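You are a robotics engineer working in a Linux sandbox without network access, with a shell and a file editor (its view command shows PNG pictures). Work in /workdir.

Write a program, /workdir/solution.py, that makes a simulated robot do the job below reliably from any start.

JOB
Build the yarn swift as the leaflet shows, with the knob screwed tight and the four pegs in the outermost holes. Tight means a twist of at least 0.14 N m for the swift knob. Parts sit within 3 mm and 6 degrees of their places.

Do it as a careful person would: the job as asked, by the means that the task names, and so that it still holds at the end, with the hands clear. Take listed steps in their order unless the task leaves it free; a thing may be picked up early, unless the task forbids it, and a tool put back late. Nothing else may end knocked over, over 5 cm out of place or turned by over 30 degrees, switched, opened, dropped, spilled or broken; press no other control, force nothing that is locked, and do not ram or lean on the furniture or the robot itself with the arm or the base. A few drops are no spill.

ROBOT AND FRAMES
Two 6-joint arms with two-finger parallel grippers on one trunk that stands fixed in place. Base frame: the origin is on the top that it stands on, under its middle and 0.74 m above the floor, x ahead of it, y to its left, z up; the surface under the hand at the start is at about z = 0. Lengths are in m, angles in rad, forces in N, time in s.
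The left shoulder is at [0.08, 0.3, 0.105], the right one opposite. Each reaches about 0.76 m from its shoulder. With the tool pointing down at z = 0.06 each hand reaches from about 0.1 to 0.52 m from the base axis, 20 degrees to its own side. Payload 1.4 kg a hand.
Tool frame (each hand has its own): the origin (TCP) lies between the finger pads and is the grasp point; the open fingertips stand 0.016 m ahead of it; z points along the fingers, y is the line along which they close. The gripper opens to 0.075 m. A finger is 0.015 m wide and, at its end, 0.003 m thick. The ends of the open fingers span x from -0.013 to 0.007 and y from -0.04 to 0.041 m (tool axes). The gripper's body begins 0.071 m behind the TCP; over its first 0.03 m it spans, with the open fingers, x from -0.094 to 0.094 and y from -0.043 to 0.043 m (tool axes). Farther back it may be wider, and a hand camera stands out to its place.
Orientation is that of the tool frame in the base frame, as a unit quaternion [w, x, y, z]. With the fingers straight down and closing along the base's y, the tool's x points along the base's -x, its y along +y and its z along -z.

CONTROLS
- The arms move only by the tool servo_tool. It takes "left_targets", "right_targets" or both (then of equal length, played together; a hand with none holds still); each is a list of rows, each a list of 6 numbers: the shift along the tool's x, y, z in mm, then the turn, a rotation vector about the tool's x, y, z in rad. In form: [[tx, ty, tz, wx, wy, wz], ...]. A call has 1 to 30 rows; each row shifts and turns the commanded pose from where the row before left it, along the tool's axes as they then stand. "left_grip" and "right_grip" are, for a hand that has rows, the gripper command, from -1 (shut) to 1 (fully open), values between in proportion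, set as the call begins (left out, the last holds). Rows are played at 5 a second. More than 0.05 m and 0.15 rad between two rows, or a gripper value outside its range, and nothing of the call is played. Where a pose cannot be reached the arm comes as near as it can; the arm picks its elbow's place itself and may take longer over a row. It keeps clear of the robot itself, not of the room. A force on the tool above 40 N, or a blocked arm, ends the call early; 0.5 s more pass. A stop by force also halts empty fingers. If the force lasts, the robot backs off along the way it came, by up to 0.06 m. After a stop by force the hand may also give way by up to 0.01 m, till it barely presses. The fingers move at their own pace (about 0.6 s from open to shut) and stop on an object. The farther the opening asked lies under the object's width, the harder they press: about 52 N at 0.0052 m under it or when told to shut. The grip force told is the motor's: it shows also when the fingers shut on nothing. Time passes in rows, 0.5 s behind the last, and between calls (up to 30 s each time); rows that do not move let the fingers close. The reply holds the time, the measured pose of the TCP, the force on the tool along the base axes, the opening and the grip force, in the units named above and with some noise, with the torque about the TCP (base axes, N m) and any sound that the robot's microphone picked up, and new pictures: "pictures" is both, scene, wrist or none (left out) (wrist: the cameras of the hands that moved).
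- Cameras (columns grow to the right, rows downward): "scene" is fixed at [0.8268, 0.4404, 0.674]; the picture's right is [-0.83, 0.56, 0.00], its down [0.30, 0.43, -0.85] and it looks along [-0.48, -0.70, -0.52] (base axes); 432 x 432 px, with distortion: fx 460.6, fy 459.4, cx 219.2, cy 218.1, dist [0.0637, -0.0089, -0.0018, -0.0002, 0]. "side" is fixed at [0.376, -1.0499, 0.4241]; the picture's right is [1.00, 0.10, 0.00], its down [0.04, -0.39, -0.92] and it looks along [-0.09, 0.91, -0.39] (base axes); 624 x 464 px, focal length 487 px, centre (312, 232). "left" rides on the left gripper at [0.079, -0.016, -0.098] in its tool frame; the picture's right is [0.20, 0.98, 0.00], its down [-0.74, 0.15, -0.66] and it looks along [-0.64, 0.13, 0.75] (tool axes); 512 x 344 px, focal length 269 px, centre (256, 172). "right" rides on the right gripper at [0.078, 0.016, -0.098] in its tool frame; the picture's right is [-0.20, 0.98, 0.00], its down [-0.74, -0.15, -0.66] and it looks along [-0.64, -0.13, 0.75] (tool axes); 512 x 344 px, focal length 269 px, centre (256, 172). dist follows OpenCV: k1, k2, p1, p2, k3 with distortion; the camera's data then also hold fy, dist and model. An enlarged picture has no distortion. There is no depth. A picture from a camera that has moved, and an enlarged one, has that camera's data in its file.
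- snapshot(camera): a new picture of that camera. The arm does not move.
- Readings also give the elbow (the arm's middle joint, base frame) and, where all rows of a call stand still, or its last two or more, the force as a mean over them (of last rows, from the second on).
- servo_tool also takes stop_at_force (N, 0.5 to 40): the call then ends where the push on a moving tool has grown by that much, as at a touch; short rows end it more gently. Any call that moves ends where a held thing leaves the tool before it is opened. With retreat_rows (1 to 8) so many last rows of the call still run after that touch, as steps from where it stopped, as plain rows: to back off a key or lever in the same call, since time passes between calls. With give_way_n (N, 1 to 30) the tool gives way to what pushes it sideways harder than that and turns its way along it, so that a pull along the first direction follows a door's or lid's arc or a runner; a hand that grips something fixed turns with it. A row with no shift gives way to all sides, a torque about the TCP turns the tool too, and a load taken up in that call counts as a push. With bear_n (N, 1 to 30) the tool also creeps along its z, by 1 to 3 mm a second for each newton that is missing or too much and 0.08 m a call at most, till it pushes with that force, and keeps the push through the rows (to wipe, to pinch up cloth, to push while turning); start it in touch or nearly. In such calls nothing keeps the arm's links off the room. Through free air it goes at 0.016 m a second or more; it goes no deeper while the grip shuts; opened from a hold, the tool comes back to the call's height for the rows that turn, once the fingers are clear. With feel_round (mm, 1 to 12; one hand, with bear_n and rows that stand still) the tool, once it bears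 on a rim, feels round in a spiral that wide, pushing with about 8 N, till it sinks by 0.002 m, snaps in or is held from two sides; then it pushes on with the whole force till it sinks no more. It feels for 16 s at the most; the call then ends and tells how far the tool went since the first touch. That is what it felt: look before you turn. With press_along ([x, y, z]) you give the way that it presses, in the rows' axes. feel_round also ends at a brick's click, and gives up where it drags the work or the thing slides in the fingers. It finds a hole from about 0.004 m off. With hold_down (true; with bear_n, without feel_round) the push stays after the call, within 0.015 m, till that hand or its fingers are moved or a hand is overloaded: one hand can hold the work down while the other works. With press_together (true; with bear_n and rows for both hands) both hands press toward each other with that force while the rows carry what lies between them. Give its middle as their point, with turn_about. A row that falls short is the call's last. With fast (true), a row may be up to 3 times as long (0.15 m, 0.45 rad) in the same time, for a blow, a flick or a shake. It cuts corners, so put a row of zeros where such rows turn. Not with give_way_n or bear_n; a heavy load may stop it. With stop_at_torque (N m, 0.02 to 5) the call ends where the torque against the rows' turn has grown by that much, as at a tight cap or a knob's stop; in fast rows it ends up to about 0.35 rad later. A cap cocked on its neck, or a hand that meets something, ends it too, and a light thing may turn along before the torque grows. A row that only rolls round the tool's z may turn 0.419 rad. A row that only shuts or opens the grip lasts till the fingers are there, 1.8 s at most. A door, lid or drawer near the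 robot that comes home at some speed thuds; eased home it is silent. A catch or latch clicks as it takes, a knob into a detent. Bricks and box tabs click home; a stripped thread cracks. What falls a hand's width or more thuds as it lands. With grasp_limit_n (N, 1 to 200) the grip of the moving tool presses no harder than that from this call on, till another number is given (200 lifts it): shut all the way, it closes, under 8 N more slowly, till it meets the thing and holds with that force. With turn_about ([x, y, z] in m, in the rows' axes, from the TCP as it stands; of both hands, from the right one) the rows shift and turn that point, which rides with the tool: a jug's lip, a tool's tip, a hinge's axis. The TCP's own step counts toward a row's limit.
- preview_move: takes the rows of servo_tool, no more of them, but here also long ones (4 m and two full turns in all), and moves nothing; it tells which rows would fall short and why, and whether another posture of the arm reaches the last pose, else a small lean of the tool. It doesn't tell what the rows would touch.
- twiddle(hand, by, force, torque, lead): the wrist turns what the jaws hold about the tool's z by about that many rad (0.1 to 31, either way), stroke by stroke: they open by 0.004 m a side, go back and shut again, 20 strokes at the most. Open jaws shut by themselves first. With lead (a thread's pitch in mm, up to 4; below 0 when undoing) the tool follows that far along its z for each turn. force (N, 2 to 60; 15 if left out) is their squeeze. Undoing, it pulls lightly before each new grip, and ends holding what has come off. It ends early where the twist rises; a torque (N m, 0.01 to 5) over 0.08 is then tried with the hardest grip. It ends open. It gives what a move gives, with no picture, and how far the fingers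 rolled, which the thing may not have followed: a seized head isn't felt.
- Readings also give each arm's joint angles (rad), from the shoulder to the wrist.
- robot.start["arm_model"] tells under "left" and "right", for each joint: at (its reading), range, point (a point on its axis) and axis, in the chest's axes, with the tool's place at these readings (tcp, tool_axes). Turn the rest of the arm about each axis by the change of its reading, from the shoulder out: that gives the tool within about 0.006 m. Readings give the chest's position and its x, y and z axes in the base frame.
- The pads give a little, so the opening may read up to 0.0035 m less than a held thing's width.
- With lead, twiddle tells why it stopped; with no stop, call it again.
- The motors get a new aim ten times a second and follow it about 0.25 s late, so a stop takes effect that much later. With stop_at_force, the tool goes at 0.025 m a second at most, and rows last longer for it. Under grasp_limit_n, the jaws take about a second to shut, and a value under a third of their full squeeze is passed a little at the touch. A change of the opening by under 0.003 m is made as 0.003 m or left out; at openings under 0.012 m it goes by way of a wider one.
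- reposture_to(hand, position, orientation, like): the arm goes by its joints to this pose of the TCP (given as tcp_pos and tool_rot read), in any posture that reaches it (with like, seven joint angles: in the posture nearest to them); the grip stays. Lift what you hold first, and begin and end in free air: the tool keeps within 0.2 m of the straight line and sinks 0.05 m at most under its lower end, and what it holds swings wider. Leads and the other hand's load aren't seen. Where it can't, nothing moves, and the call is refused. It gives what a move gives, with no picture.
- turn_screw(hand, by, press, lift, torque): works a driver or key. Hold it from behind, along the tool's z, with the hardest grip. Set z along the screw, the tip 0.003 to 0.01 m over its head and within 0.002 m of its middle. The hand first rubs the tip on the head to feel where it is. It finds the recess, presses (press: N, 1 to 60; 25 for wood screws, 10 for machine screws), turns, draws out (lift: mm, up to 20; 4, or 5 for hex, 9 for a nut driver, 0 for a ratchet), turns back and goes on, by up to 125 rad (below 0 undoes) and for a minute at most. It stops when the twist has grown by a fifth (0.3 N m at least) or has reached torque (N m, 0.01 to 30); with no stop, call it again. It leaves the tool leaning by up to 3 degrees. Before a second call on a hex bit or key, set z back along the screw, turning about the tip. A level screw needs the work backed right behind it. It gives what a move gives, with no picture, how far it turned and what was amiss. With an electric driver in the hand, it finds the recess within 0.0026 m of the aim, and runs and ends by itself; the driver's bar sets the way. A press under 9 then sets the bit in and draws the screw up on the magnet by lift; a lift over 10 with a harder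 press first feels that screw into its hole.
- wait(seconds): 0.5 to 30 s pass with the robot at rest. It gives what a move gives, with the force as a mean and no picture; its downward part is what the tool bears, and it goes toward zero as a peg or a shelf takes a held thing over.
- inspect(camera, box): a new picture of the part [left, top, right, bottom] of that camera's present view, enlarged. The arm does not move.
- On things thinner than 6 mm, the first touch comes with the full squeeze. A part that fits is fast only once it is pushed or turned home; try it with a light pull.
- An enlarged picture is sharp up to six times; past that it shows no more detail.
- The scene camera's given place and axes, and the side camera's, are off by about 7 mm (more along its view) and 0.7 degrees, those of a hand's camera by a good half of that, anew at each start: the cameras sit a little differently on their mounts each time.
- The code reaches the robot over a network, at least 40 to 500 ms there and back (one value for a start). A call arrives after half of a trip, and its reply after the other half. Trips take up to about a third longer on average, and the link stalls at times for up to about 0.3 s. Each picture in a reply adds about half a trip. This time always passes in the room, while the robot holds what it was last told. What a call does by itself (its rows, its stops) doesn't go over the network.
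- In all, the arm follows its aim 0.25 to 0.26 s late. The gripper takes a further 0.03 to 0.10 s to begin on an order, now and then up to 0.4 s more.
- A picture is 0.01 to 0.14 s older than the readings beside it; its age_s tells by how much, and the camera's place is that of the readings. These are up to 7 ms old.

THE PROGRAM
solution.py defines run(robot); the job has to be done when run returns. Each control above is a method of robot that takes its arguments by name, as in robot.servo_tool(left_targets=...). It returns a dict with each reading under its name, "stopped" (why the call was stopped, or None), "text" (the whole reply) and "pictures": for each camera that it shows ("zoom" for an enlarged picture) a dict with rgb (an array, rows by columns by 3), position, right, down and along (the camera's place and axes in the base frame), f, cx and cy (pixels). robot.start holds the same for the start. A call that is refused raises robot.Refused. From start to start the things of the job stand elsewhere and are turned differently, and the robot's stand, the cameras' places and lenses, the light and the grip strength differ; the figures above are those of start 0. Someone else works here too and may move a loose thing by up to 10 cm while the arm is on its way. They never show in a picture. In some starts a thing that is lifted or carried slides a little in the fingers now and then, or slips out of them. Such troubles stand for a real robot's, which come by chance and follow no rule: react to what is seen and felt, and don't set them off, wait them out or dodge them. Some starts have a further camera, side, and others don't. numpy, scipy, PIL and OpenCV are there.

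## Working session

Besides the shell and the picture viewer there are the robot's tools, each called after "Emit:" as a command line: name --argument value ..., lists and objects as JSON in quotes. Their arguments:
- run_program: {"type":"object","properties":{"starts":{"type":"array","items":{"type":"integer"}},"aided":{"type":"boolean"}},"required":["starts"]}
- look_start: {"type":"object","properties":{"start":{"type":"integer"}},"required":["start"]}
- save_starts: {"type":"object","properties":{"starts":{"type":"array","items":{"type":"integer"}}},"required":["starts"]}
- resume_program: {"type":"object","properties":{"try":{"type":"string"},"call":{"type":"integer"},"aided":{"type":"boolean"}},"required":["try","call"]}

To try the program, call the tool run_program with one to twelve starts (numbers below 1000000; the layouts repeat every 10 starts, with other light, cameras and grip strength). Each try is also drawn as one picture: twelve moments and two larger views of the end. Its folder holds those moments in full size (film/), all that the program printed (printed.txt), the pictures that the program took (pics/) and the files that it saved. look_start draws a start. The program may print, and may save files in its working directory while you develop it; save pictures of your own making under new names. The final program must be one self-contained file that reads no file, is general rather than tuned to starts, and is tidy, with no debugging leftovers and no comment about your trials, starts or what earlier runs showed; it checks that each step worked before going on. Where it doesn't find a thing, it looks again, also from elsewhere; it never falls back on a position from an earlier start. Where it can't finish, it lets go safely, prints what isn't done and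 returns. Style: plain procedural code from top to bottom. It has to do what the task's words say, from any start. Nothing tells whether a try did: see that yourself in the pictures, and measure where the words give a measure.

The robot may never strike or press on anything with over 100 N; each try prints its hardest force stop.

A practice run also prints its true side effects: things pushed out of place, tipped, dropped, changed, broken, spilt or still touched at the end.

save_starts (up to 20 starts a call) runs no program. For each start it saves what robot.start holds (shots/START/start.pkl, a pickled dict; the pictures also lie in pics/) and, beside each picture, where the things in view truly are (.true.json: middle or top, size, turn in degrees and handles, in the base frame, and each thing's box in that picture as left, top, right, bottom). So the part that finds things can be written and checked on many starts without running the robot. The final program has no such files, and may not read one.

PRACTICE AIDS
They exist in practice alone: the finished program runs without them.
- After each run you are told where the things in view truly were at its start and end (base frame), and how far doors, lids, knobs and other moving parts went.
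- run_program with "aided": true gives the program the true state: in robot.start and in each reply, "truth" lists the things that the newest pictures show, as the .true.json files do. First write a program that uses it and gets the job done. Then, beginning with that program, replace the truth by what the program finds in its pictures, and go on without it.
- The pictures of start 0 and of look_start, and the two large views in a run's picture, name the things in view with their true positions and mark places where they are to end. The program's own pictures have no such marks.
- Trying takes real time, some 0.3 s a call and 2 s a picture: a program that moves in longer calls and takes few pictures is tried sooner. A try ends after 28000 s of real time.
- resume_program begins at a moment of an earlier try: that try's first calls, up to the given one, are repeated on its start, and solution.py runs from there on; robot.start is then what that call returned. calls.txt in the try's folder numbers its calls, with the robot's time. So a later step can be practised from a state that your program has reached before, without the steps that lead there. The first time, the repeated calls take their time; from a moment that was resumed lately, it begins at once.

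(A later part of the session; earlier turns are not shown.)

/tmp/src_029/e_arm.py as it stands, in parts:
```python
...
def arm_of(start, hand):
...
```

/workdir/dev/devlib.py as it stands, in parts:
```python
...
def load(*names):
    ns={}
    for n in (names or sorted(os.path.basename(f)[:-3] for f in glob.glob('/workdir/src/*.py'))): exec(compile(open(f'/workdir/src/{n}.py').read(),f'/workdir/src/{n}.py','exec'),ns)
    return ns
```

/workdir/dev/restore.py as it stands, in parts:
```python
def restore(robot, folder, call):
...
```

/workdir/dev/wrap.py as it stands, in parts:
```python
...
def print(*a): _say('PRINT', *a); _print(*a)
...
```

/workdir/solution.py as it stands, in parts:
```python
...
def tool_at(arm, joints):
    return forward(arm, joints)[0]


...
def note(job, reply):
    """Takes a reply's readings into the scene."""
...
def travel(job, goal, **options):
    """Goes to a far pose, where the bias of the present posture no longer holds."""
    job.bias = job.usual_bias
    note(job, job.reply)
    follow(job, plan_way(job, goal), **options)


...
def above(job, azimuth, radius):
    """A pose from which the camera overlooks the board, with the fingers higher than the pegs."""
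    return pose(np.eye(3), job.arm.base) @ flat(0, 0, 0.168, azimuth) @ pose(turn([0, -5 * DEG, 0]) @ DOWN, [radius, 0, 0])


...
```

```bash
cd /workdir && python dev/sm.py 030; ls runs | tail -30; cat lg.sh; cat dev/sm.py; cat dev/devlib.py; cat dev/restore.py; cat dev/ov.py
```

```text
030_start1 S14s; foot#4; crossf#11; <<PRINT the foot is not where it was>>; crossf#12; S14s; <<STOP servo_tool stopped in row 7 (right hand): the held thing left the tool; the commanded pose is now the mea>>; <<PRINT the move was stopped: stopped in row 7 (right hand): the held thing left the tool; the commanded pose is>>; S14s; <<STOP servo_tool stopped in row 7 (right hand): the held thing left the tool; the commanded pose is now the mea>>; <<PRINT the move was stopped: stopped in row 7 (right hand): the held thing left the tool; the commanded pose is>>; S13s; crossf#27; <<PRINT the foot is not where it was>>; crossf#28; S13s; crossf#35; <<PRINT the foot is not where it was>>; crossf#36; S12s; crossf#43; <<PRINT the foot is not where it was>>; crossf#44; S14s; <<STOP servo_tool stopped in row 6 (right hand): the held thing left the tool; the commanded pose is now the mea>>; <<PRINT the move was stopped: stopped in row 6 (right hand): the held thing left the tool; the commanded pose is>>; S13s; crossf#55; <<PRINT the foot is not where it was>>; crossf#56; S13s; crossf#63; <<PRINT the foot is not where it was>>; crossf#64; S13s; crossf#71; <<PRINT the foot is not where it was>>; crossf#72; <<PRINT not done: the cross foot is not on the swift; the spacer is not on the swift; the lower arm is not on th>>; Fmax 6.0 T []
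030_start10 S14s; foot#4; crossf#11 d3 l7; spacer#28 d1 l6; lowera#42 d2 l4; uppera#55 d4 l3; knob#69 d2 r26; peg4#107 d6 l3; peg3#123 d9 l2; peg2#141 d6 l3; peg1#157 d3 l3; S11s(1.7); <<PRINT the swift is built>>; Fmax 5.0 T [0.29, 0.32, 0.32, 0.37]
030_start11 S14s; foot#4; crossf#11 d4 l8; spacer#30 d2 l6; lowera#45 d4 l6; uppera#62 d4 l3; knob#76 d2 r19; peg4#107 d10 l3; peg3#127 d1 l1; peg2#136 d7 l3; peg1#153 d1 l2; S11s(-0.1); <<PRINT the swift is built>>; Fmax 10.0 T [0.18, 0.2, 0.35, 0.49]
030_start12 S14s; foot#4; crossf#11 d6 l7; spacer#31 d1 l6; lowera#45 d6 l5; uppera#63 d3 l4; knob#77 d1 r27; <<PRINT the peg 4 is not where it was>>; S13s(-0.5); peg4#117 d11 l3; peg3#138 d6 l1; peg2#152 d6 l3; peg1#168 d1 l2; S10s(-1.7); <<PRINT the swift is built>>; Fmax 9.0 T [0.26, 0.33, 0.29, 0.42]
030_start13 S14s; foot#4; crossf#11 d1 l12; spacer#31 d1 l6; lowera#45 d5 l4; uppera#61 d2 l3; knob#73 d5 r15; peg4#103 d5 l3; peg3#118 d6 l2; peg2#133 d2 l3; peg1#145 d2 l2; S11s(0.5); <<PRINT the swift is built>>; Fmax 9.0 T [0.1, 0.17, 0.33, 0.43]
030_start14 S14s; foot#4; crossf#11 d2 l7; spacer#27 d4 l6; <<STOP servo_tool stopped in row 6 (right hand): the held thing left the tool; the commanded pose is now the mea>>; <<PRINT the move was stopped: stopped in row 6 (right hand): the held thing left the tool; the commanded pose is>>; S10s; lowera#47 d2 l6; uppera#62 d6 l4; knob#79 d1; knob#84; <<PRINT the foot is not where it was>>; knob#85; <<STOP servo_tool stopped in row 13 (right hand): the force on the tool passed its limit at 42 N (the readings a>>; <<PRINT the move was stopped: stopped in row 13 (right hand): the force on the tool passed its limit at 42 N (th>>; <<PRINT the swift is not to be seen>>; S16s(21.5); <<PRINT the knob is not to be seen>>; S14s(21.5); <<PRINT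 the knob is not to be seen>>; S13s(21.6); <<PRINT the knob is not to be seen>>; S13s(21.5); <<PRINT the knob is not to be seen>>; S14s(21.5); <<PRINT the knob is not to be seen>>; S14s(21.5); <<PRINT the knob is not to be seen>>; S13s(21.5); <<PRINT the knob is not to be seen>>; <<PRINT not done: the knob is not on the swift; the peg 1 is not on the swift; the peg 2 is not on the swift; th>>; Fmax 34.0 T []
030_start15 S14s; foot#4; crossf#11 d4 l7; spacer#29 d4 l6; lowera#46 d2 l6; uppera#61 d1 l6; knob#75 d2 r21; peg4#108 d2 l3; peg3#120 d4 l2; peg2#133 d12 l3; peg1#155 d6 l3; S11s(-0.7); <<PRINT the swift is built>>; Fmax 10.0 T [0.34, 0.34, 0.31, 0.44]
030_start3 S14s; foot#4; crossf#11 d5 l7; spacer#30 d2 l6; lowera#45 d3 l4; uppera#59 d2 l10; knob#78 d1 r22; peg4#111 d1 l2; peg3#121 d1 l2; peg2#131 d1 l3; peg1#142 d1 l2; S11s(0.3); <<PRINT the swift is built>>; Fmax 9.0 T [0.3, 0.31, 0.3, 0.47]
030_start5 S14s; foot#4; crossf#11 d2 l6; spacer#26 d4 l6; lowera#43 d2 l4; uppera#56 d1 l2; knob#66 d1 r22; peg4#99 d4 l3; peg3#113 d6 l3; peg2#129 d9 l3; peg1#148 d1 l3; S10s(2.8) ALIGN1; S10s(-0.3); <<PRINT the swift is built>>; Fmax 5.0 T [0.29, 0.34, 0.29, 0.36]
030_start6 S14s; foot#4; crossf#11 d3 l9; spacer#30 d8 l6; lowera#51 d2 l4; uppera#64 d2 l10; knob#83 d2 r27; peg4#122 d5 l3; peg3#137 d5 l2; peg2#151 d8 l3; peg1#169 d6 l2; S11s(0.5); <<PRINT the swift is built>>; Fmax 10.0 T [0.32, 0.31, 0.28, 0.35]
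030_start8 S14s; foot#4; crossf#11 d2 l7; spacer#27 d3 l7; lowera#44 d1 l4; uppera#56 d3 l3; knob#69 d6 r14; peg4#99 d4 l3; peg3#113 d2 l2; peg2#124 d1 l3; peg1#135 d3 l3; S11s(0.6); <<PRINT the swift is built>>; Fmax 6.0 T [0.31, 0.31, 0.34, 0.45]
030_start9 S14s; foot#4; crossf#11 d5 l8; <<PRINT the spacer is not where it was>>; S11s; spacer#32 d3 l5; lowera#47 d3 l5; uppera#62 d4 l3; knob#76 d1 r22; peg4#109 d6 l3; peg3#125 d5 l2; peg2#139 d7 l3; peg1#156 d3 l2; S10s(1.7); <<PRINT the swift is built>>; Fmax 7.0 T [0.31, 0.3, 0.31, 0.4]
017_start0
018_start0
019_start0
020_start0
021_start0
022_start0
023_start0
024_start0
025_start0
026_start0
027_start0
027_start2
028_start0
028_start2
029_start0
029_start2
029_start4
029_start7
030_start1
030_start10
030_start11
030_start12
030_start13
030_start14
030_start15
030_start3
030_start5
030_start6
030_start8
030_start9
#!/bin/bash
grep -v "^ *File\|^    [a-z~^ ]*[~^]\|^    [a-z]" runs/$1/log.txt | sed -E "s/<thread_on//; s/<build//; s/<set_peg//; s/<screw_knob//; s/<start_knob//; s/<push_in//; s/ +/ /g; s/\[ /[/g; s/'//g; s/([0-9])\. /\1 /g; s/([0-9])\.\]/\1]/g; s/ F\[/ F[/; s/(\.[0-9])[0-9]+/\1/g" | cut -c1-${2:-170}
"""python dev/sm.py RUNPREFIX : a compact summary of the logs"""
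import sys, glob, re, collections
for d in sorted(glob.glob(f'/workdir/runs/{sys.argv[1]}*')):
    try: L=open(d+'/log.txt').read().split('\n')
    except OSError: print(d,'no log'); continue
    steps=[]; tor=[]
    for l in L:
        m=re.match(r'#(\d+) c(\d+) (\S+) \[(.*?)\]',l)
        if m:
            k=m.group(3).split('<')[0]
            k={'dip_into':'d','lower':'l','regrip_knob':'r','align_arms':'ALIGN'}.get(k)
            if m.group(3).startswith('carry_to'): steps.append([m.group(4).replace(' ','')[:6]+'#'+m.group(1),collections.Counter()])
            if k and steps: steps[-1][1][k]+=1
        elif l.startswith('PRINT') or 'STOP' in l and 'torque grew' not in l or l.startswith('   TEXT'): steps.append(['<<'+l.strip()[:110]+'>>',collections.Counter()])
        elif l.startswith('SURVEYED'): steps.append(['S'+l.split()[1]+('(%.1f)'%float(l.split()[-1]) if l.split()[-1]!='askew' else ''),collections.Counter()])
        elif l.startswith('   torque'): tor.append(float(l.split()[1]))
    F=max(max(abs(float(v)) for v in m.split()) for m in re.findall(r' F\[([^\]]*)\]',"\n".join(L)))
    print(d.split('/')[-1],' '.join(n+''.join(f' {k}{v}' for k,v in c.items())+';' for n,c in steps),'Fmax',F,'T',[t for t in tor if t>0.05][-4:])
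import sys,pickle,glob,json,os,time
os.environ.setdefault('OMP_NUM_THREADS','1');os.environ.setdefault('OPENBLAS_NUM_THREADS','1')
sys.path.insert(0,'/workdir/dev')
import numpy as np
np.set_printoptions(precision=2,suppress=True,linewidth=200)
def load(*names):
    ns={}
    for n in (names or sorted(os.path.basename(f)[:-3] for f in glob.glob('/workdir/src/*.py'))): exec(compile(open(f'/workdir/src/{n}.py').read(),f'/workdir/src/{n}.py','exec'),ns)
    return ns

def restore(robot, folder, call):
    import pickle
    start, LOG, calls = pickle.load(open('/workdir/runs/' + folder + '/log.pkl', 'rb'))
    L = [L for L in LOG if L['call'] == call][-1]
    job = SimpleNamespace(robot=robot, hand='right', arm=arm_of(start, 'right'), scene=L['scene'], bias=L['bias'], sag=L['sag'], held=L['held'], command=L['command'], joints=L['joints'], play=PLAY)
    for k, v in L.get('extra', {}).items(): setattr(job, k, v)
    note(job, robot.start)
    return job
"""python dev/ov.py rundir out.png scale i j k ... : overlays of logged looks"""
import sys, pickle, numpy as np, cv2
sys.path.insert(0,'/workdir/dev')
from devlib import load
G=load(); globals().update(G)
def overlay(L, scale=2, crop=None):
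    pic, sc = L['picture'], L['scene']
    im = cv2.resize(pic['rgb'], None, fx=scale, fy=scale, interpolation=cv2.INTER_CUBIC)[..., ::-1].copy()
    e = scene_edges(sc, pic, False)
    if len(e['name']):
        off, s = match_edges(pic, e, 3)
        met = ((np.abs(off) < 1.3) & (s > 0)).any(1)
        for p, m in zip(e['pixel'], met):
            cv2.circle(im, tuple(np.rint((p + .5) * scale - .5).astype(int).tolist()), 1, (0,255,0) if m else (0,0,255), -1)
    if crop: im = im[int(crop[1]*scale):int(crop[3]*scale), int(crop[0]*scale):int(crop[2]*scale)].copy()
    return im
if __name__ == '__main__':
    st, LOG, calls = pickle.load(open(sys.argv[1] + '/log.pkl', 'rb'))
    scale = float(sys.argv[3]); ims = []; crop=None
    for a in sys.argv[4:]:
        if ',' in a: crop=[int(v) for v in a.split(',')]; continue
        im = overlay(LOG[int(a)], scale, crop); cv2.putText(im, f"#{a} {LOG[int(a)]['tag']}", (4, 14), 0, .45, (255,255,0), 1); ims.append(im)
    cols = max(1, min(len(ims), 1600 // ims[0].shape[1]))
    while len(ims) % cols: ims.append(np.zeros_like(ims[0]))
    cv2.imwrite(sys.argv[2], np.vstack([np.hstack(ims[i:i+cols]) for i in range(0, len(ims), cols)]))
```

```bash
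cd /workdir && ./lg.sh runs/030_start14 170 | sed -n 1,400p | grep -v weigh | sed -n 70,170p
```

```text
grep: runs/runs/030_start14/log.txt: No such file or directory
```

```bash
cd /workdir && ./lg.sh 030_start14 170 | grep -v weigh | sed -n 85,110p; python dev/tr.py 030_start14 "foot,knob,lower arm" 80 81 82 83 84; cat dev/tr.py; python dev/ov.py runs/030_start14 /tmp/o.png 1.5 81 82 83 84
```

```text
#78 c226 pick [knob] w30.4 F[-0 0 -2] g[0.8 -0.0 -0.8 0.0 -0.2 0.0] 
#79 c229 carry_to [knob] w30.2 F[2 2 2] [0.6 -2.2 25.7 -0.5 -0.0 -0.2] 
#80 c231 start_knob [knob] w30.2 F[-1 2 2] try0 {cross foot: (10, 0.4)}
#81 c233 dip_into [knob] w30.2 F[-4 2 5] [-1.4 -0.6 9.4 1.3 -0.1 0 ] try0 {cross foot: (10, 0.3)}
#82 c235 start_knob [knob] w30.2 F[5 2 2] try0 {foot: (934, 0.3), cross foot: (11, 0.1), lower arm: (745, 0.3)}
#83 c237 comes_along [knob] w30.2 F[3 1 -3] {foot: (917, 0.3), cross foot: (11, 0.4), lower arm: (702, 0.3)}
#84 c241 carry_to [knob] w30.2 F[1 -1 -2] [7.6 1.7 17.1 1.3 -1.7 -0.1] {foot: (835, 0.0), cross foot: (15, 0.1), lower arm: (628, 0.0)}
PRINT the foot is not where it was
#85 c243 carry_to<set_down<free_hand [knob] w30.2 F[-4 -0 34] [-47.5 48.9 53.4 8.0 10.4 -0.9] {foot: (160, 0.0), lower arm: (70, 0.0), upper arm: (54, 0.0), rack: (56, 0.
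 STOP servo_tool stopped in row 13 (right hand): the force on the tool passed its limit at 42 N (the readings are from after the stop); the commanded pose is now the meas
PRINT the move was stopped: stopped in row 13 (right hand): the force on the tool passed its limit at 42 N (the readings are from after the stop); the commanded pose is n
SURVEY c 263 bias [0 -3 -8 -23 -21 35]
PRINT the swift is not to be seen
SURVEY c 281 bias [0 -1 -10 -21 -22 35]
SURVEYED 16s [(board, None), (foot, None), (cross foot, foot), (spacer, foot), (lower arm, foot), (upper arm, lower arm), (rack, None), (peg 1, rack), (peg 2, rack), (peg
PRINT the knob is not to be seen
SURVEY c 299 bias [-0 -1 -11 -19 -22 34]
SURVEYED 14s [(board, None), (foot, None), (cross foot, foot), (spacer, foot), (lower arm, foot), (upper arm, lower arm), (rack, None), (peg 1, rack), (peg 2, rack), (peg
PRINT the knob is not to be seen
SURVEY c 317 bias [0 -3 -8 -22 -22 35]
SURVEYED 13s [(board, None), (foot, None), (cross foot, foot), (spacer, foot), (lower arm, foot), (upper arm, lower arm), (rack, None), (peg 1, rack), (peg 2, rack), (peg
PRINT the knob is not to be seen
SURVEY c 335 bias [0 3 -15 -18 -22 38]
SURVEYED 13s [(board, None), (foot, None), (cross foot, foot), (spacer, foot), (lower arm, foot), (upper arm, lower arm), (rack, None), (peg 1, rack), (peg 2, rack), (peg
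PRINT the knob is not to be seen
SURVEY c 353 bias [0 1 -13 -19 -21 40]
80 [('swift foot', [0.234, -0.298, 0.038], 45.0, 0), ('cross foot', [0.233, -0.298, 0.018], 135.0, 180), ('swift knob', [0.234, -0.298, 0.082], -33.0, 1), ('mast knob', [0.168, -0.43, -0.244], -90.0, 0)]
81 [('swift foot', [0.234, -0.299, 0.039], 45.0, 1), ('cross foot', [0.233, -0.298, 0.019], 135.0, 180), ('swift knob', [0.235, -0.299, 0.079], -33.0, 2), ('mast knob', [0.168, -0.43, -0.244], -90.0, 0)]
82 [('swift foot', [0.236, -0.301, 0.038], 42.0, 1), ('cross foot', [0.236, -0.301, 0.018], 133.0, 180), ('swift knob', [0.236, -0.301, 0.078], 137.0, 1), ('mast knob', [0.168, -0.43, -0.244], -90.0, 0)]
83 [('swift foot', [0.231, -0.303, 0.04], 42.0, 1), ('cross foot', [0.231, -0.303, 0.019], 132.0, 179), ('swift knob', [0.23, -0.302, 0.079], 137.0, 1), ('mast knob', [0.168, -0.43, -0.244], -90.0, 0)]
84 [('swift foot', [0.23, -0.293, 0.047], 132.0, 2), ('cross foot', [0.23, -0.293, 0.026], -139.0, 178), ('swift knob', [0.23, -0.294, 0.087], -34.0, 2), ('mast knob', [0.168, -0.43, -0.244], -90.0, 0)]
"""python dev/tr.py run name i j ... : the truth of a thing at logged looks"""
import sys,pickle
st, LOG, calls = pickle.load(open('/workdir/runs/'+sys.argv[1]+'/log.pkl','rb'))
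for a in sys.argv[3:]:
    T=calls[int(a[1:])-1][2].get('truth') if a[0]=='c' else LOG[int(a)]['truth']
    print(a,[(t['name'],t['centre'],t['yaw'],t['tilt']) for t in T or [] if any(n in t['name'] for n in sys.argv[2].split(','))])
```

View /tmp/o.png

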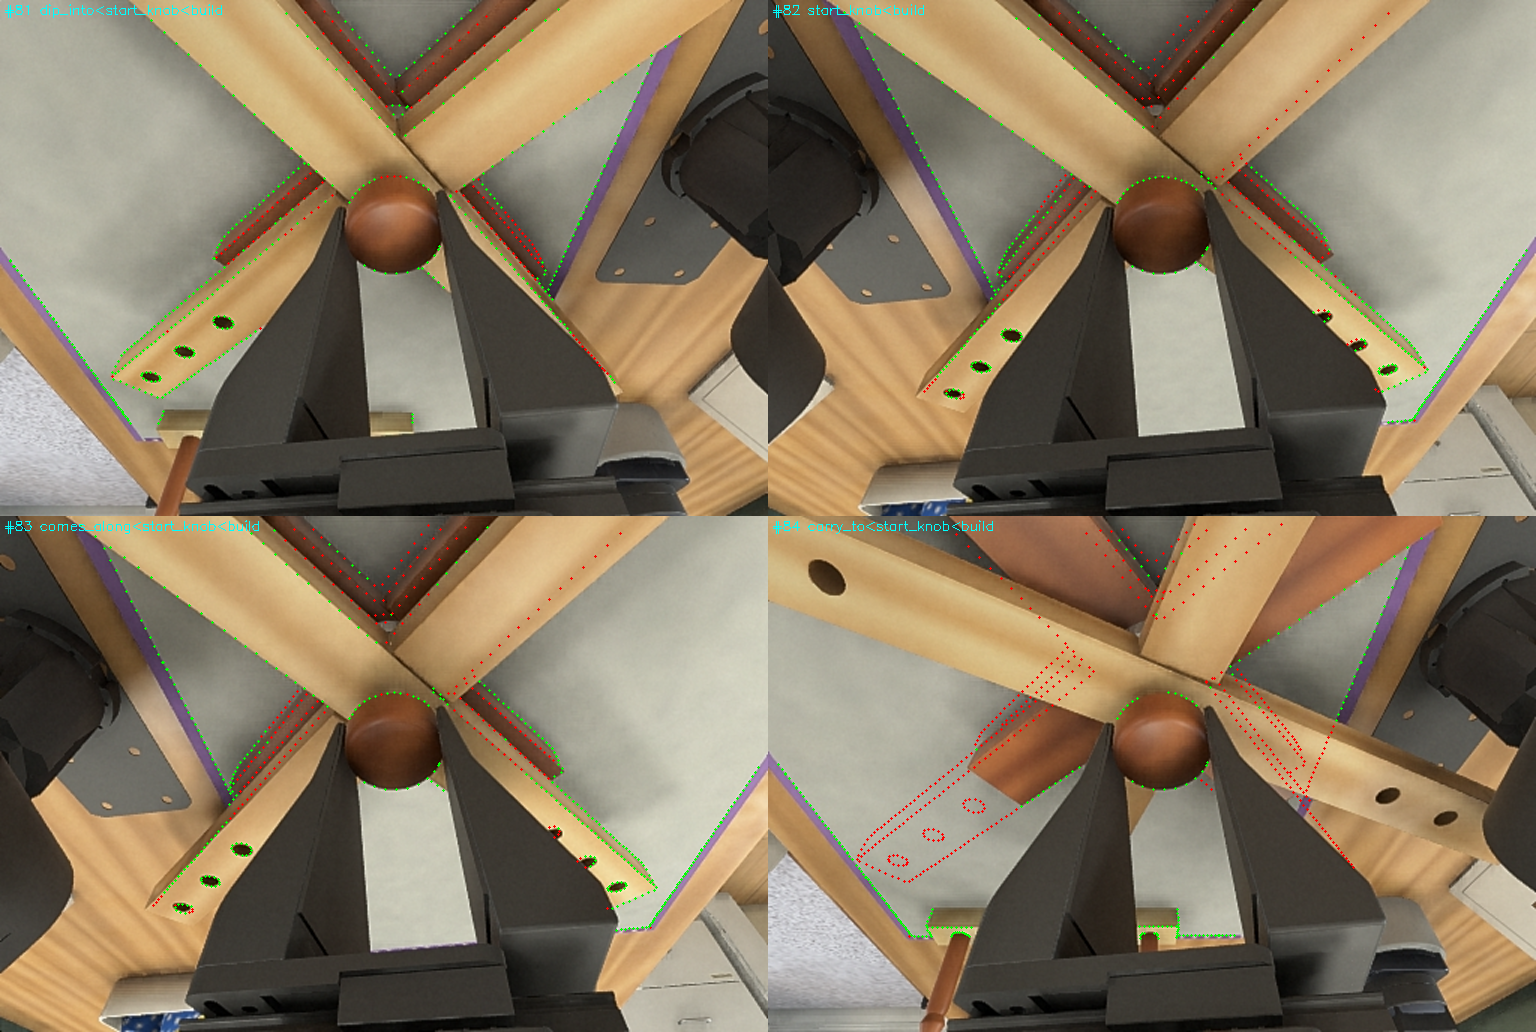

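```bash
cd /workdir && cat dev/t19.py; python dev/t19.py 030 2>&1 | tail -40
```

```text
import sys, pickle, glob; sys.path.insert(0,'/workdir/dev')
from ov import *
for d in sorted(glob.glob('runs/030_start*'))[1:8]:
    st, LOG, calls = pickle.load(open(d+'/log.pkl','rb')); M=pickle.load(open(d+'/moves.pkl','rb')); arm=arm_of(st,'right')
    print(d)
    for m in M:
        if m['tag'].startswith('travel') and 'look_around' not in m['tag']:
            L=next((L for L in LOG if L['call']==m['call']+1),None)
            if L is None: continue
            goal=tool_at(arm,m['path'][-1]); a=step_between(goal,tool_at(arm,m['joints']+m['bias']))[:3]/MM; b=step_between(tool_at(arm,m['joints']+m['bias']),L['scene']['hand'].pose)[:3]/MM
            if np.linalg.norm(a+b)>6.5: print('  ',m['call'],m['tag'][7:30],L['held'],'landing',a.round(0),((m['joints']+m['bias']-m['path'][-1])*1000).round(),'bias',b.round(0),m['joints'].round(1))
runs/030_start10
   331 reach_round<pick None landing [ 4.  6. -2.] [  4. -23.  18.   9. -12. -14.] bias [-0.  0.  0.] [ 0.9 -0.1  1.9  1.1  1.4 -0.6]
   346 carry_to<set_peg peg 4 landing [-7. -7. -0.] [ 32.  25. -20. -26.  11.  16.] bias [ 2. -2. -1.] [-1.5 -0.6  2.2  1.3  1.3 -1.1]
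   373 reach_round<pick None landing [ 4. -7. -4.] [-22. -24.  15.  10. -13. -14.] bias [ 1.  1. -1.] [ 0.8 -0.   1.8  1.   1.7  0.3]
   388 carry_to<set_peg peg 3 landing [-5. -4.  5.] [-14.  29. -21.   3.   6.  -9.] bias [-1. -1.  0.] [-0.5  0.1  1.7  1.   1.7  0.3]
   431 carry_to<set_peg peg 2 landing [-1. -4. -4.] [ -4. -32.  -2.  13.   4.  -6.] bias [ 2. -0. -2.] [ 1.3 -0.7  2.2  1.4  1.9  1.1]
   458 reach_round<pick None landing [ 2.  3. 10.] [ 6. 26.  4. -6. -2.  9.] bias [ 1. -0.  1.] [ 0.6  0.3  1.4  1.   1.5 -0.2]
runs/030_start11
runs/030_start12
   358 reach_round<pick None landing [-1. 14.  0.] [ 33. -20.  21.   1.  -7.  16.] bias [ 0. -0.  1.] [ 1.   0.   1.8  1.   1.4 -0.5]
   387 reach_round<pick None landing [-2. 10. -1.] [ 27. -18.  13.   1.  -4.  14.] bias [1. 2. 3.] [ 1.1  0.   1.8  1.   1.4 -0.5]
   401 carry_to<set_peg peg 4 landing [-5. -9. -4.] [  4.  36. -36.  -9.  10.  -2.] bias [ 5. -2.  1.] [-1.4 -0.6  2.2  1.4  1.3 -1.1]
   439 reach_round<pick None landing [ 9. -0. -7.] [ 11. -44.  36.   3.  -0.   9.] bias [2. 2. 2.] [0.9 0.1 1.7 1.  1.7 0.4]
   476 reach_round<pick None landing [ 7. -4.  1.] [ 12. -20.  41. -12.   2.  12.] bias [3. 2. 2.] [0.8 0.3 1.4 1.2 1.9 1.1]
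   488 carry_to<set_peg peg 2 landing [ 0. -3. -8.] [  9. -30. -15.  27.   1.  11.] bias [4. 2. 1.] [ 1.3 -0.6  2.2  1.4  1.9  1.1]
   515 reach_round<pick None landing [ 3.  0. 10.] [ -1.   8.  30. -30.  -3.   0.] bias [2. 2. 2.] [ 0.7  0.5  1.3  1.   1.5 -0.1]
runs/030_start13
runs/030_start14
   38 reach_round<pick None landing [ 0. -3. -6.] [ -3. -12.  -8.   3.  10.   2.] bias [ 2. -1.  1.] [-0.7  0.4  1.6  1.2  1.6 -0.7]
   240 carry_to<start_knob knob landing [-3.  3.  8.] [ -6.  21.  14.  -2. -23.  -5.] bias [-3. -2. -1.] [ 0.3 -0.3  2.2  1.3  1.6 -1.6]
   242 carry_to<set_down knob landing [ 39.  40. -40.] [  5. -50. -60. 312. 107.  37.] bias [3. 6. 5.] [ 1.  -0.1  2.1  1.3  1.7 -1.1]
runs/030_start15
   346 carry_to<set_peg peg 4 landing [ 0. -4. -3.] [-20.   4. -11.   3.  -3. -33.] bias [ 3. -2. -1.] [-1.4 -0.6  2.2  1.4  1.2 -1.1]
   365 reach_round<pick None landing [5. 5. 1.] [17. -8. 20. -9.  2. 13.] bias [-1.  0.  2.] [0.9 0.2 1.7 1.  1.7 0.4]
   403 reach_round<pick None landing [6. 2. 3.] [13.  3. 16. -9.  1. 14.] bias [-0.  1.  3.] [0.8 0.4 1.4 1.3 1.9 1.1]
   453 reach_round<pick None landing [ 3. -6.  6.] [-12.   4.  19. -15.  -1. -13.] bias [ 1. -2.  2.] [ 0.7  0.5  1.3  1.1  1.5 -0.1]
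   463 carry_to<set_peg peg 1 landing [-2. -6.  0.] [-14.   5.  -7.  -2.  -1. -18.] bias [ 0. -1.  0.] [ 0.3  0.1  1.7  1.   1.5 -0.1]
runs/030_start3
```

```bash
cd /workdir && cat > dev/t20.py <<'E'
import sys, pickle, glob; sys.path.insert(0,'/workdir/dev')
from ov import *
d=sys.argv[1]
st, LOG, calls = pickle.load(open('runs/'+d+'/log.pkl','rb')); M=pickle.load(open('runs/'+d+'/moves.pkl','rb')); arm=arm_of(st,'right')
lo,hi=int(sys.argv[2]),int(sys.argv[3])
for m in M:
    if lo<=m['call']<=hi:
        p=m['path']; L=next((L for L in LOG if L['call']==m['call']+1),None)
        print(m['call'],m['tag'][:26].ljust(26),len(p),'move',((p[-1]-p[0])*1000).round().astype(int),'last',((p[-1]-p[max(len(p)-5,0)])*1000).round().astype(int),'cmd-j',((m['command']-m['joints'])*1000).round().astype(int),'err',((m['joints']+m['bias']-p[-1])*1000).round().astype(int), 'then',((L['joints']-m['joints'])*1000).round().astype(int) if L else '', 'sag',(L['sag']*1000).round().astype(int) if L else '')
E
python dev/t20.py 030_start12 345 410
```

```text
355 open_and_rise<screw_knob<b 5 move [  0 -10 -93 103   0   0] last [  0 -10 -93 103   0   0] cmd-j [ 12  -2 -16  -1   1  30] err [ 0 -4  1  6  0 -4] then [ 0  0 -1  0  0  0] sag [14  7 -4 -8  1 23]
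358 travel<reach_round<pick    22 move [ 830  341 -397 -248 -193  282] last [100  91 -84 -45 -25  32] cmd-j [-10  37 -36 -20  -2  20] err [ 33 -20  21   1  -7  16] then [0 0 0 0 0 1] sag [ 5 12 -9 -8  3 19]
360 go_straight<creep<reach_ro 4 move [-40  13  42 -63  -5 -22] last [-40  13  42 -63  -5 -22] cmd-j [-23  35   9 -15   7  -3] err [ 19 -13  -7  -4 -14  10] then  sag 
361 adjust<creep<reach_round   4 move [-19  10  11   0  14 -10] last [-19  10  11   0  14 -10] cmd-j [-24  37  12  -3  30  -4] err [ 13 -10  -8 -12 -14   8] then  sag 
362 adjust<creep<reach_round   4 move [-13  15   0  20  14  -9] last [-13  15   0  20  14  -9] cmd-j [-28  45  13  22  34  -3] err [ 12 -14   0 -20 -14   4] then  sag 
363 adjust<creep<reach_round   4 move [-11  14   0  19  16   0] last [-11  14   0  19  16   0] cmd-j [-31  51  10  29  39  -1] err [ 11 -15   3 -19 -13  -3] then  sag 
364 adjust<creep<reach_round   4 move [-11  14   0  17  12   0] last [-11  14   0  17  12   0] cmd-j [-31  54  10  33  42   0] err [  7 -14   0 -17 -12  -1] then [0 0 0 0 0 0] sag [-10  28  -5   7  20  14]
367 look_around<look_around<su 8 move [   0    6 -222  217    0    0] last [   0    9 -153  145    0    0] cmd-j [-21  42 -42   7  16   4] err [-3  4 24 15  1 -3] then  sag 
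369 travel<look_around<look_ar 44 move [-1906    84  -151   205   178   531] last [-40   2  -3   4   4  11] cmd-j [-19  -7   7   5   8  30] err [ -7  51 -31  14  27  -2] then  sag 
371 travel<look_around<look_ar 13 move [603 -52  31 -14 -27   2] last [151 -13   8  -4  -7   0] cmd-j [  4 -31  21 -15  -4  27] err [  3  34 -11  -1   3   2] then  sag 
373 travel<look_around<look_ar 12 move [593 -34  10   1  -3  -2] last [173 -10   3   0  -1   0] cmd-j [  5 -16   4   1   5  11] err [ 2  6 10 -1 -7 -7] then  sag 
375 travel<look_around<look_ar 12 move [595  -6 -10   1   7   7] last [174  -2  -3   0   2   2] cmd-j [ -2   7 -19   4  20  23] err [  8 -19   4  12   7   6] then  sag 
377 travel<look_around<look_ar 11 move [  -8 -470  427   47   -7   -6] last [  -2 -118  107   12   -2   -1] cmd-j [-6 10  7 -4 -1 15] err [-22 -15   3  19  -2 -16] then  sag 
379 travel<look_around<look_ar 13 move [-574   16   -3  -19    2   17] last [-99   3  -1  -3   0   3] cmd-j [  8   9 -15 -18  19  42] err [-28  17  -3  -1   5 -13] then  sag 
381 travel<look_around<look_ar 12 move [-568  -18    3    1   -5   13] last [-166   -5    1    0   -2    4] cmd-j [  0 -16  10  -5  -8  41] err [-13  13   0  -1   5  -7] then  sag 
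383 travel<look_around<look_ar 12 move [-583  -13    0    1   -5    7] last [-171   -4    0    0   -2    2] cmd-j [-15 -18  11  10 -10  32] err [ 5 10 -1 -1  5  5] then  sag 
387 travel<reach_round<pick    46 move [1920  379 -149 -461 -179 -520] last [ 10   0  61 -62  -1  -3] cmd-j [-10   6  -3 -20  -2  -7] err [ 27 -18  13   1  -4  14] then [0 0 0 0 0 0] sag [ 3  3 -7 -5  9 18]
389 go_straight<creep<reach_ro 4 move [-38  20  32 -48  -9 -20] last [-38  20  32 -48  -9 -20] cmd-j [-22  38  -5 -23  -2   0] err [ 11 -20  10   4  -4   4] then  sag 
390 adjust<creep<reach_round   4 move [-13  22 -13   0   0  -6] last [-13  22 -13   0   0  -6] cmd-j [-22  38 -33 -22   1   2] err [  7 -14  13  -1  -3   1] then  sag 
391 adjust<creep<reach_round   4 move [ -6  14 -12   0   6   0] last [ -6  14 -12   0   6   0] cmd-j [-23  40 -35 -17  16   3] err [  6 -10  10  -5   9  -1] then [0 0 0 0 0 0] sag [ -3  14 -15  -6   8  17]
393 go_straight<creep<reach_ro 8 move [  -7   37  157 -188  -11    1] last [  -4   25   86 -108   -6    1] cmd-j [-24  38 -10 -21   0  18] err [ 4 -5  8  1 -5  1] then  sag 
394 adjust<creep<reach_round   4 move [  0   0   0 -10  12   0] last [  0   0   0 -10  12   0] cmd-j [-24  38 -11 -22  18  18] err [0 0 2 2 4 0] then  sag 
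395 adjust<creep<reach_round   4 move [ 0  0 -3  0 -4  0] last [ 0  0 -3  0 -4  0] cmd-j [-23  36 -30 -22   0  17] err [-1  2  0  0 -4  0] then  sag 
398 go_straight<pick<build     5 move [  0 -21 -91 112   0   0] last [  0 -21 -91 112   0   0] cmd-j [-20   8 -37   5   0  17] err [ -1 -12   7   2   0   0] then [0 0 0 0 0 0] sag [ -4  18 -19  -7   9  17]
401 travel<carry_to<set_peg    52 move [-2448  -695   344   493  -124  -568] last [-26  -7   5   3  -1  -6] cmd-j [-25 -35  32   8 -13   4] err [  4  36 -36  -9  10  -2] then [-1  0  1  0  0 -1] sag [ -5   9 -10  -7   7  17]
403 go_straight<push_in<set_pe 4 move [ 54 -44  78 -41  11  53] last [ 54 -44  78 -41  11  53] cmd-j [  1 -35  32  -9  13  32] err [ 10  26 -28 -12   7   0] then [0 0 1 0 0 0] sag [-8  3 -3 -4  5 17]
405 adjust<dip_into<push_in    4 move [ 0  0 20 13  0 11] last [ 0  0 20 13  0 11] cmd-j [ -2 -35  33  14   8  30] err [  4   1 -19  -6   5   2] then [0 0 0 0 0 0] sag [-8  0  2 -3  5 17]
407 adjust<dip_into<push_in    4 move [  6 -13  24   0   0   0] last [  6 -13  24   0   0   0] cmd-j [ -6 -34  30  14   4  28] err [13 13 -9  0  4  2] then [0 0 1 0 0 0] sag [-11  -4   4  -3   5  17]
409 dip<dip_into<push_in       5 move [ 0 63  0  0  0  0] last [ 0 63  0  0  0  0] cmd-j [ -6 -22  29  11  -5  25] err [ 0 40  0  3  9  3] then [0 0 1 0 0 0] sag [-11  -4   4  -3   5  17]
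```

```bash
cd /workdir && python dev/t20.py 030_start12 225 356 | cut -c1-220 | grep -v "^... adjust" ; python - <<'E'
import pickle
st, LOG, calls = pickle.load(open('/workdir/runs/030_start12/log.pkl','rb'))
for i,(n,k,o) in enumerate(calls):
    if o.get('stopped'): print(i+1,o['stopped'])
E
```

```text
231 screw_knob<build           31 move [-517  -75   80  -18    4 2783] last [-24 -84  51  33   3 432] cmd-j [  8  -3  35 -16  19  53] err [ -8  -5 -21  18  -7 -40] then  sag 
235 regrip_knob<screw_knob<bui 31 move [  516    92   -59   -18     8 -2651] last [  59  -64   43   21    0 -378] cmd-j [19 -6 17 -2  9 -4] err [-4 -3 -2  5  2 -5] then [0 0 0 0 0 0] sag [ 8  6  2 -9  0  3]
243 screw_knob<build           31 move [-506  -78   81    2   -5 2794] last [-20 -84  50  33  -1 435] cmd-j [ 10   2  32 -17   3  52] err [ -9  -9 -17  18 -13 -34] then  sag 
247 regrip_knob<screw_knob<bui 31 move [  514    95   -64   -27    15 -2756] last [  60  -66   45   22    0 -391] cmd-j [25 -5 17 -2  8  5] err [-8 -2 -2  3  3 -9] then [ 0  1  0  0  1 -2] sag [ 11   5   2 -10   0   9]
257 screw_knob<build           31 move [-516  -78   81   -5   -4 2784] last [-22 -85  51  33   0 433] cmd-j [11 -3 29 -8  8 56] err [ -9  -1 -13   7 -16 -32] then  sag 
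261 regrip_knob<screw_knob<bui 31 move [  518    84   -70   -11    20 -2706] last [  60  -65   44   21    0 -385] cmd-j [18  0 10  0  6  2] err [ 1 -5  6 -1  5 -3] then [0 0 0 0 0 0] sag [ 11   8   1 -10   1  12]
265 screw_knob<build           31 move [-504  -85   86    5  -10 2796] last [-18 -85  51  32  -2 437] cmd-j [16  3 26 -6  6 61] err [-11  -6 -12   6 -15 -37] then  sag 
269 regrip_knob<screw_knob<bui 31 move [  518    90   -77   -11    22 -2755] last [  61  -66   45   21    0 -391] cmd-j [15 -6 12  2  5  0] err [ 4  3  2 -2  6  0] then [0 0 0 0 0 0] sag [10  7  0 -9  1 12]
273 screw_knob<build           31 move [-511  -92   89   -1  -13 2789] last [-18 -87  52  32  -1 437] cmd-j [15  4 23 -7  5 55] err [-10  -8 -10   8 -14 -31] then  sag 
277 regrip_knob<screw_knob<bui 31 move [  522    96   -84    -7    25 -2747] last [  61  -66   45   21    0 -390] cmd-j [23 -4 11  1  7  6] err [-4  0  2  0  4 -6] then [ 0  0  0  0  0 -2] sag [11  7  0 -9  1 14]
287 screw_knob<build           31 move [-524  -82   84   -1   -7 2776] last [-22 -87  53  33  -1 433] cmd-j [ 13  -9  27 -10   6  57] err [ -8   1 -15  11 -15 -31] then  sag 
291 regrip_knob<screw_knob<bui 31 move [  522    89   -73   -14    21 -2723] last [  61  -65   44   21    0 -387] cmd-j [29 -3  9  4  9 15] err [ -5  -5   3  -4   2 -13] then [0 0 0 0 0 0] sag [16  5 -1 -8  1 17]
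296 screw_knob<build           31 move [-497  -89   88    7    8 2803] last [-16 -83  50  35   0 439] cmd-j [ 24  -9  28 -13  12  73] err [ -7   3 -17  15  -8 -43] then  sag 
300 regrip_knob<screw_knob<bui 31 move [  509    85   -68   -20     3 -2793] last [  61  -67   45   22    0 -395] cmd-j [ 30 -10  11   3   8   9] err [-4  4  0 -1  3 -4] then [0 0 0 0 0 0] sag [17  4 -1 -8  1 18]
304 screw_knob<build           31 move [-504  -83   84    6   -4 2796] last [-18 -84  51  33  -2 437] cmd-j [ 14 -10  30 -10   1  59] err [ -5   3 -19  12 -11 -29] then  sag 
308 regrip_knob<screw_knob<bui 31 move [  510    83   -68   -14    13 -2768] last [  60  -67   45   22    0 -392] cmd-j [ 23 -13  13   5   6   5] err [ 4  6 -2 -2  5  1] then [0 0 0 0 0 0] sag [16  3 -1 -7  1 18]
313 screw_knob<build           31 move [-497  -96   92    8   -5 2803] last [-14 -85  50  34  -1 441] cmd-j [22 -2 24 -4  5 61] err [  4  -7 -13   7 -15 -30] then  sag 
317 regrip_knob<screw_knob<bui 31 move [  499    95   -75   -17    17 -2838] last [  61  -69   46   22    0 -400] cmd-j [ 20 -10  10   8   6   1] err [ 7  1  2 -5  5  5] then [0 0 0 0 0 0] sag [15  3 -1 -6  1 18]
321 screw_knob<build           31 move [-514  -75   80    2   -8 2786] last [-22 -85  52  32  -2 434] cmd-j [ 9 -3 26 -6  3 54] err [ -4  -6 -15  11 -12 -24] then  sag 
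325 regrip_knob<screw_knob<bui 31 move [  512    86   -71   -10    16 -2752] last [  60  -66   45   21    0 -390] cmd-j [ 18 -10   8  11   6   3] err [ 7  1  3 -6  5  2] then [0 0 0 0 0 0] sag [13  3 -2 -4  1 17]
332 regrip_knob<screw_knob<bui 31 move [  488     9   -31    19    17 -2300] last [  51  -57   39   19    0 -334] cmd-j [24  3  4  1 14 30] err [ -1 -13   6   6  -3 -26] then [0 0 0 0 0 0] sag [14  6 -4 -6  1 23]
355 open_and_rise<screw_knob<b 5 move [  0 -10 -93 103   0   0] last [  0 -10 -93 103   0   0] cmd-j [ 12  -2 -16  -1   1  30] err [ 0 -4  1  6  0 -4] then [ 0  0 -1  0  0  0] sag [14  7 -4 -8  1 23]
328 stopped in row 28 (right hand): the torque grew by the amount asked; the commanded pose is now the measured one
```

```bash
cd /workdir && cp solution.py /tmp/solution_030.py && cat > dev/exp20.py <<'E'

def resync(job):
    frame = tool_at(job.arm, job.command)
    x, y, z, w = Rotation.from_matrix(frame[:3, :3]).as_quat()
    t = job.reply['clock']
    r = job.robot.reposture_to(hand=job.hand, position=frame[:3, 3].tolist(), orientation=[w, x, y, z], like=list(job.reply[job.hand + '_joint angles']))
    j = job.joints
    note(job, r)
    print('resync', r['clock'] - t, ((job.joints - j) * 1000).round(), ((job.command - job.joints) * 1000).round(), r['text'][:300].replace('\n', '|'))

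def run(robot):
    job = restore(robot, '030_start12', 356)
    job.sag = np.zeros(6); job.command = job.joints + job.sag
    resync(job)
    for k in range(2):
        for azimuth, radius in [(0.9, 0.28), (-1.4, 0.15), (0, 0.15), (0.9, 0.15), (0, 0.28), (-1.2, 0.28), (0, 0.28), (0, 0.15)]:
            j = job.joints
            travel(job, above(job, azimuth, radius))
            print(azimuth, radius, np.sign(job.joints - j), ((job.command - job.joints) * 1000).round(), (job.sag * 1000).round())
        resync(job)
E
cat src/*.py dev/restore.py dev/exp20.py dev/wrap.py > solution.py
```

```text
(no output)
```

Emit:
resume_program --try "030_start12" --call 356 --aided true

```text
start 12: the program ran to its end; ended at 809 s after 21 calls; force stops 0; side effects: none; picture: runs/031_start12/film.png
truly, at the start (base frame, m): swift foot middle [0.233, -0.3, 0.038], turned 90.0 degrees; cross foot middle [0.258, -0.54, 0.018], turned -180.0 degrees; nylon spacer middle [0.178, -0.465, 0.014], turned -90.0 degrees; swift arm middle [0.363, -0.285, 0.017], turned 90.0 degrees; swift arm middle [0.426, -0.285, 0.017], turned 90.0 degrees; yarn peg middle [0.388, -0.025, 0.056], turned -90.0 degrees; yarn peg middle [0.333, -0.025, 0.056], turned -90.0 degrees; yarn peg middle [0.278, -0.025, 0.056], turned -90.0 degrees; yarn peg middle [0.223, -0.025, 0.056], turned -90.0 degrees; swift knob middle [0.208, -0.125, 0.02], turned -90.0 degrees; swift parts board middle [0.288, -0.3, 0.013], turned 90.0 degrees; crate sign middle [0.179, 0.09, -0.203], turned 90.0 degrees; cross wall middle [0.211, -0.07, -0.217], turned 90.0 degrees
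truly, at the end (base frame, m): swift foot middle [0.232, -0.303, 0.038], turned 42.0 degrees; cross foot middle [0.232, -0.302, 0.018], turned 133.0 degrees; nylon spacer middle [0.231, -0.303, 0.034], turned -33.0 degrees; swift arm middle [0.231, -0.303, 0.049], turned 42.0 degrees; swift arm middle [0.231, -0.303, 0.049], turned 132.0 degrees; yarn peg middle [0.388, -0.025, 0.056], turned -90.0 degrees; yarn peg middle [0.333, -0.025, 0.056], turned -90.0 degrees; yarn peg middle [0.278, -0.025, 0.056], turned -90.0 degrees; yarn peg middle [0.223, -0.025, 0.056], turned -90.0 degrees; swift knob middle [0.232, -0.303, 0.071], turned -18.0 degrees; swift parts board middle [0.288, -0.3, 0.013], turned 90.0 degrees; yarn swift leaflet middle [-0.143, -0.288, 0.133], turned 98.0 degrees; mast knob middle [0.168, -0.43, -0.244], turned -90.0 degrees; crate sign middle [0.179, 0.09, -0.203], turned 90.0 degrees; cross wall middle [0.211, -0.07, -0.217], turned 90.0 degrees
4|left_tcp_pos: [0.3977, 0.2946, 0.1151]|left_tool_rot: [-0.006, -0.001, 1.0, -0.005]|left_ft_force: [0.3, 0.4, 0.3]|left_torque: [0.01, 0.0, 0.02]|left_width: 0.075|left_grip_force: 0.0|left_joint angles: [0.009, 0.442, 0.0, 1.326, 1.388, 1.56, 0.01]|left_elbow: [0.1931, 0.2989, 0.3439]|
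0.9 0.28 [ 1.  1. -1.  1. -1.  1.] [ 10.  10. -10.   5.  -9.  14.] [ 0. -0.  0. -1.  0.  0.]
-1.4 0.15 [-1. -1.  1.  1.  1.  1.] [-6. -8. 13.  9. -4.  3.] [ 1.  0.  0. -1.  0.  0.]
0 0.15 [ 1.  1.  1.  1. -1. -1.] [  5.   4.   9.   7.  -4. -12.] [-0.  0.  0. -1.  2.  0.]
0.9 0.15 [ 1. -1. -1. -1.  1. -1.] [  4. -12. -11.  -9.   6.  -4.] [-2. -0.  0. -1.  1.  0.]
0 0.28 [-1.  1. -1. -1. -1.  1.] [-11.  14. -16.  -8. -10.  11.] [-2.  1. -1. -0.  0. -0.]
-1.2 0.28 [-1.  0. -1.  1. -1. -1.] [-6. 15. -9. 11. -6. -7.] [-0.  2. -0.  0.  0. -0.]
0 0.28 [1. 1. 1. 1. 1. 1.] [10.  8.  7.  4.  8.  9.] [-0.  1. -1.  0.  0. -0.]
0 0.15 [ 1. -1.  1.  1. -1.  1.] [  2. -12.  16.   9.  -9. -16.] [-0.  0.  1. -0.  0. -1.]
resync 0.7999999999999545 [ 0. -3.  4.  0. -2. -1.] [  2.  -9.  12.   9.  -7. -14.] clock: 762.0|left_tcp_pos: [0.3977, 0.2946, 0.1151]|left_tool_rot: [-0.006, -0.001, 1.0, -0.005]|left_ft_force: [-0.2, 0.2, -0.5]|left_torque: [0.02, -0.05, -0.02]|left_width: 0.075|left_grip_force: 0.1|left_joint angles: [0.009, 0.442, 0.0, 1.326, 1.388, 1.56, 0.01]|left_elbow: [0.1931, 0.2989, 0.3
0.9 0.28 [ 1.  1. -1. -1.  1. -1.] [  8.  13. -13. -11.   8.  -7.] [-1.  1.  0. -0.  0. -1.]
-1.4 0.15 [-1. -1.  1.  1. -1.  1.] [ -8. -12.  12.   9.  -8.   4.] [-0.  0.  0. -0.  0. -1.]
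0 0.15 [ 1. -1.  1.  0.  1. -1.] [10. -8.  9.  8. 11. -7.] [ 0.  0.  0. -0.  0.  1.]
0.9 0.15 [ 1.  1. -1.  0.  1.  1.] [10.  5. -9.  6.  8. 12.] [ 0.  0.  0. -0.  0.  0.]
0 0.28 [-1.  1. -1. -1.  0.  1.] [-10.  12. -17.  -4. -10.  -8.] [ 0.  0. -1.  1.  0.  0.]
-1.2 0.28 [-1. -1. -1.  1. -1. -1.] [-10.  15. -15.  13.  -9. -10.] [-0.  1. -2.  2.  0.  1.]
0 0.28 [ 1.  1. -1.  1. -1.  1.] [  8.   8. -16.   9.   7.   9.] [-0. -0. -3.  2.  0.  1.]
0 0.15 [-1. -1.  1.  1.  1. -1.] [ -2. -13.  10.  11.  11.  -6.] [-0. -1. -2.  2.  1.  2.]
resync 0.7999999999999545 [-1.  0.  0.  2.  0. -1.] [ -2. -13.  10.   9.  11.  -6.] clock: 808.9|left_tcp_pos: [0.3977, 0.2946, 0.1151]|left_tool_rot: [-0.006, -0.001, 1.0, -0.005]|left_ft_force: [-0.4, 0.4, 1.1]|left_torque: [0.0, -0.02, 0.0]|left_width: 0.075|left_grip_force: 0.0|left_joint angles: [0.009, 0.442, 0.0, 1.326, 1.388, 1.56, 0.01]|left_elbow: [0.1931, 0.2989, 0.3439]
```

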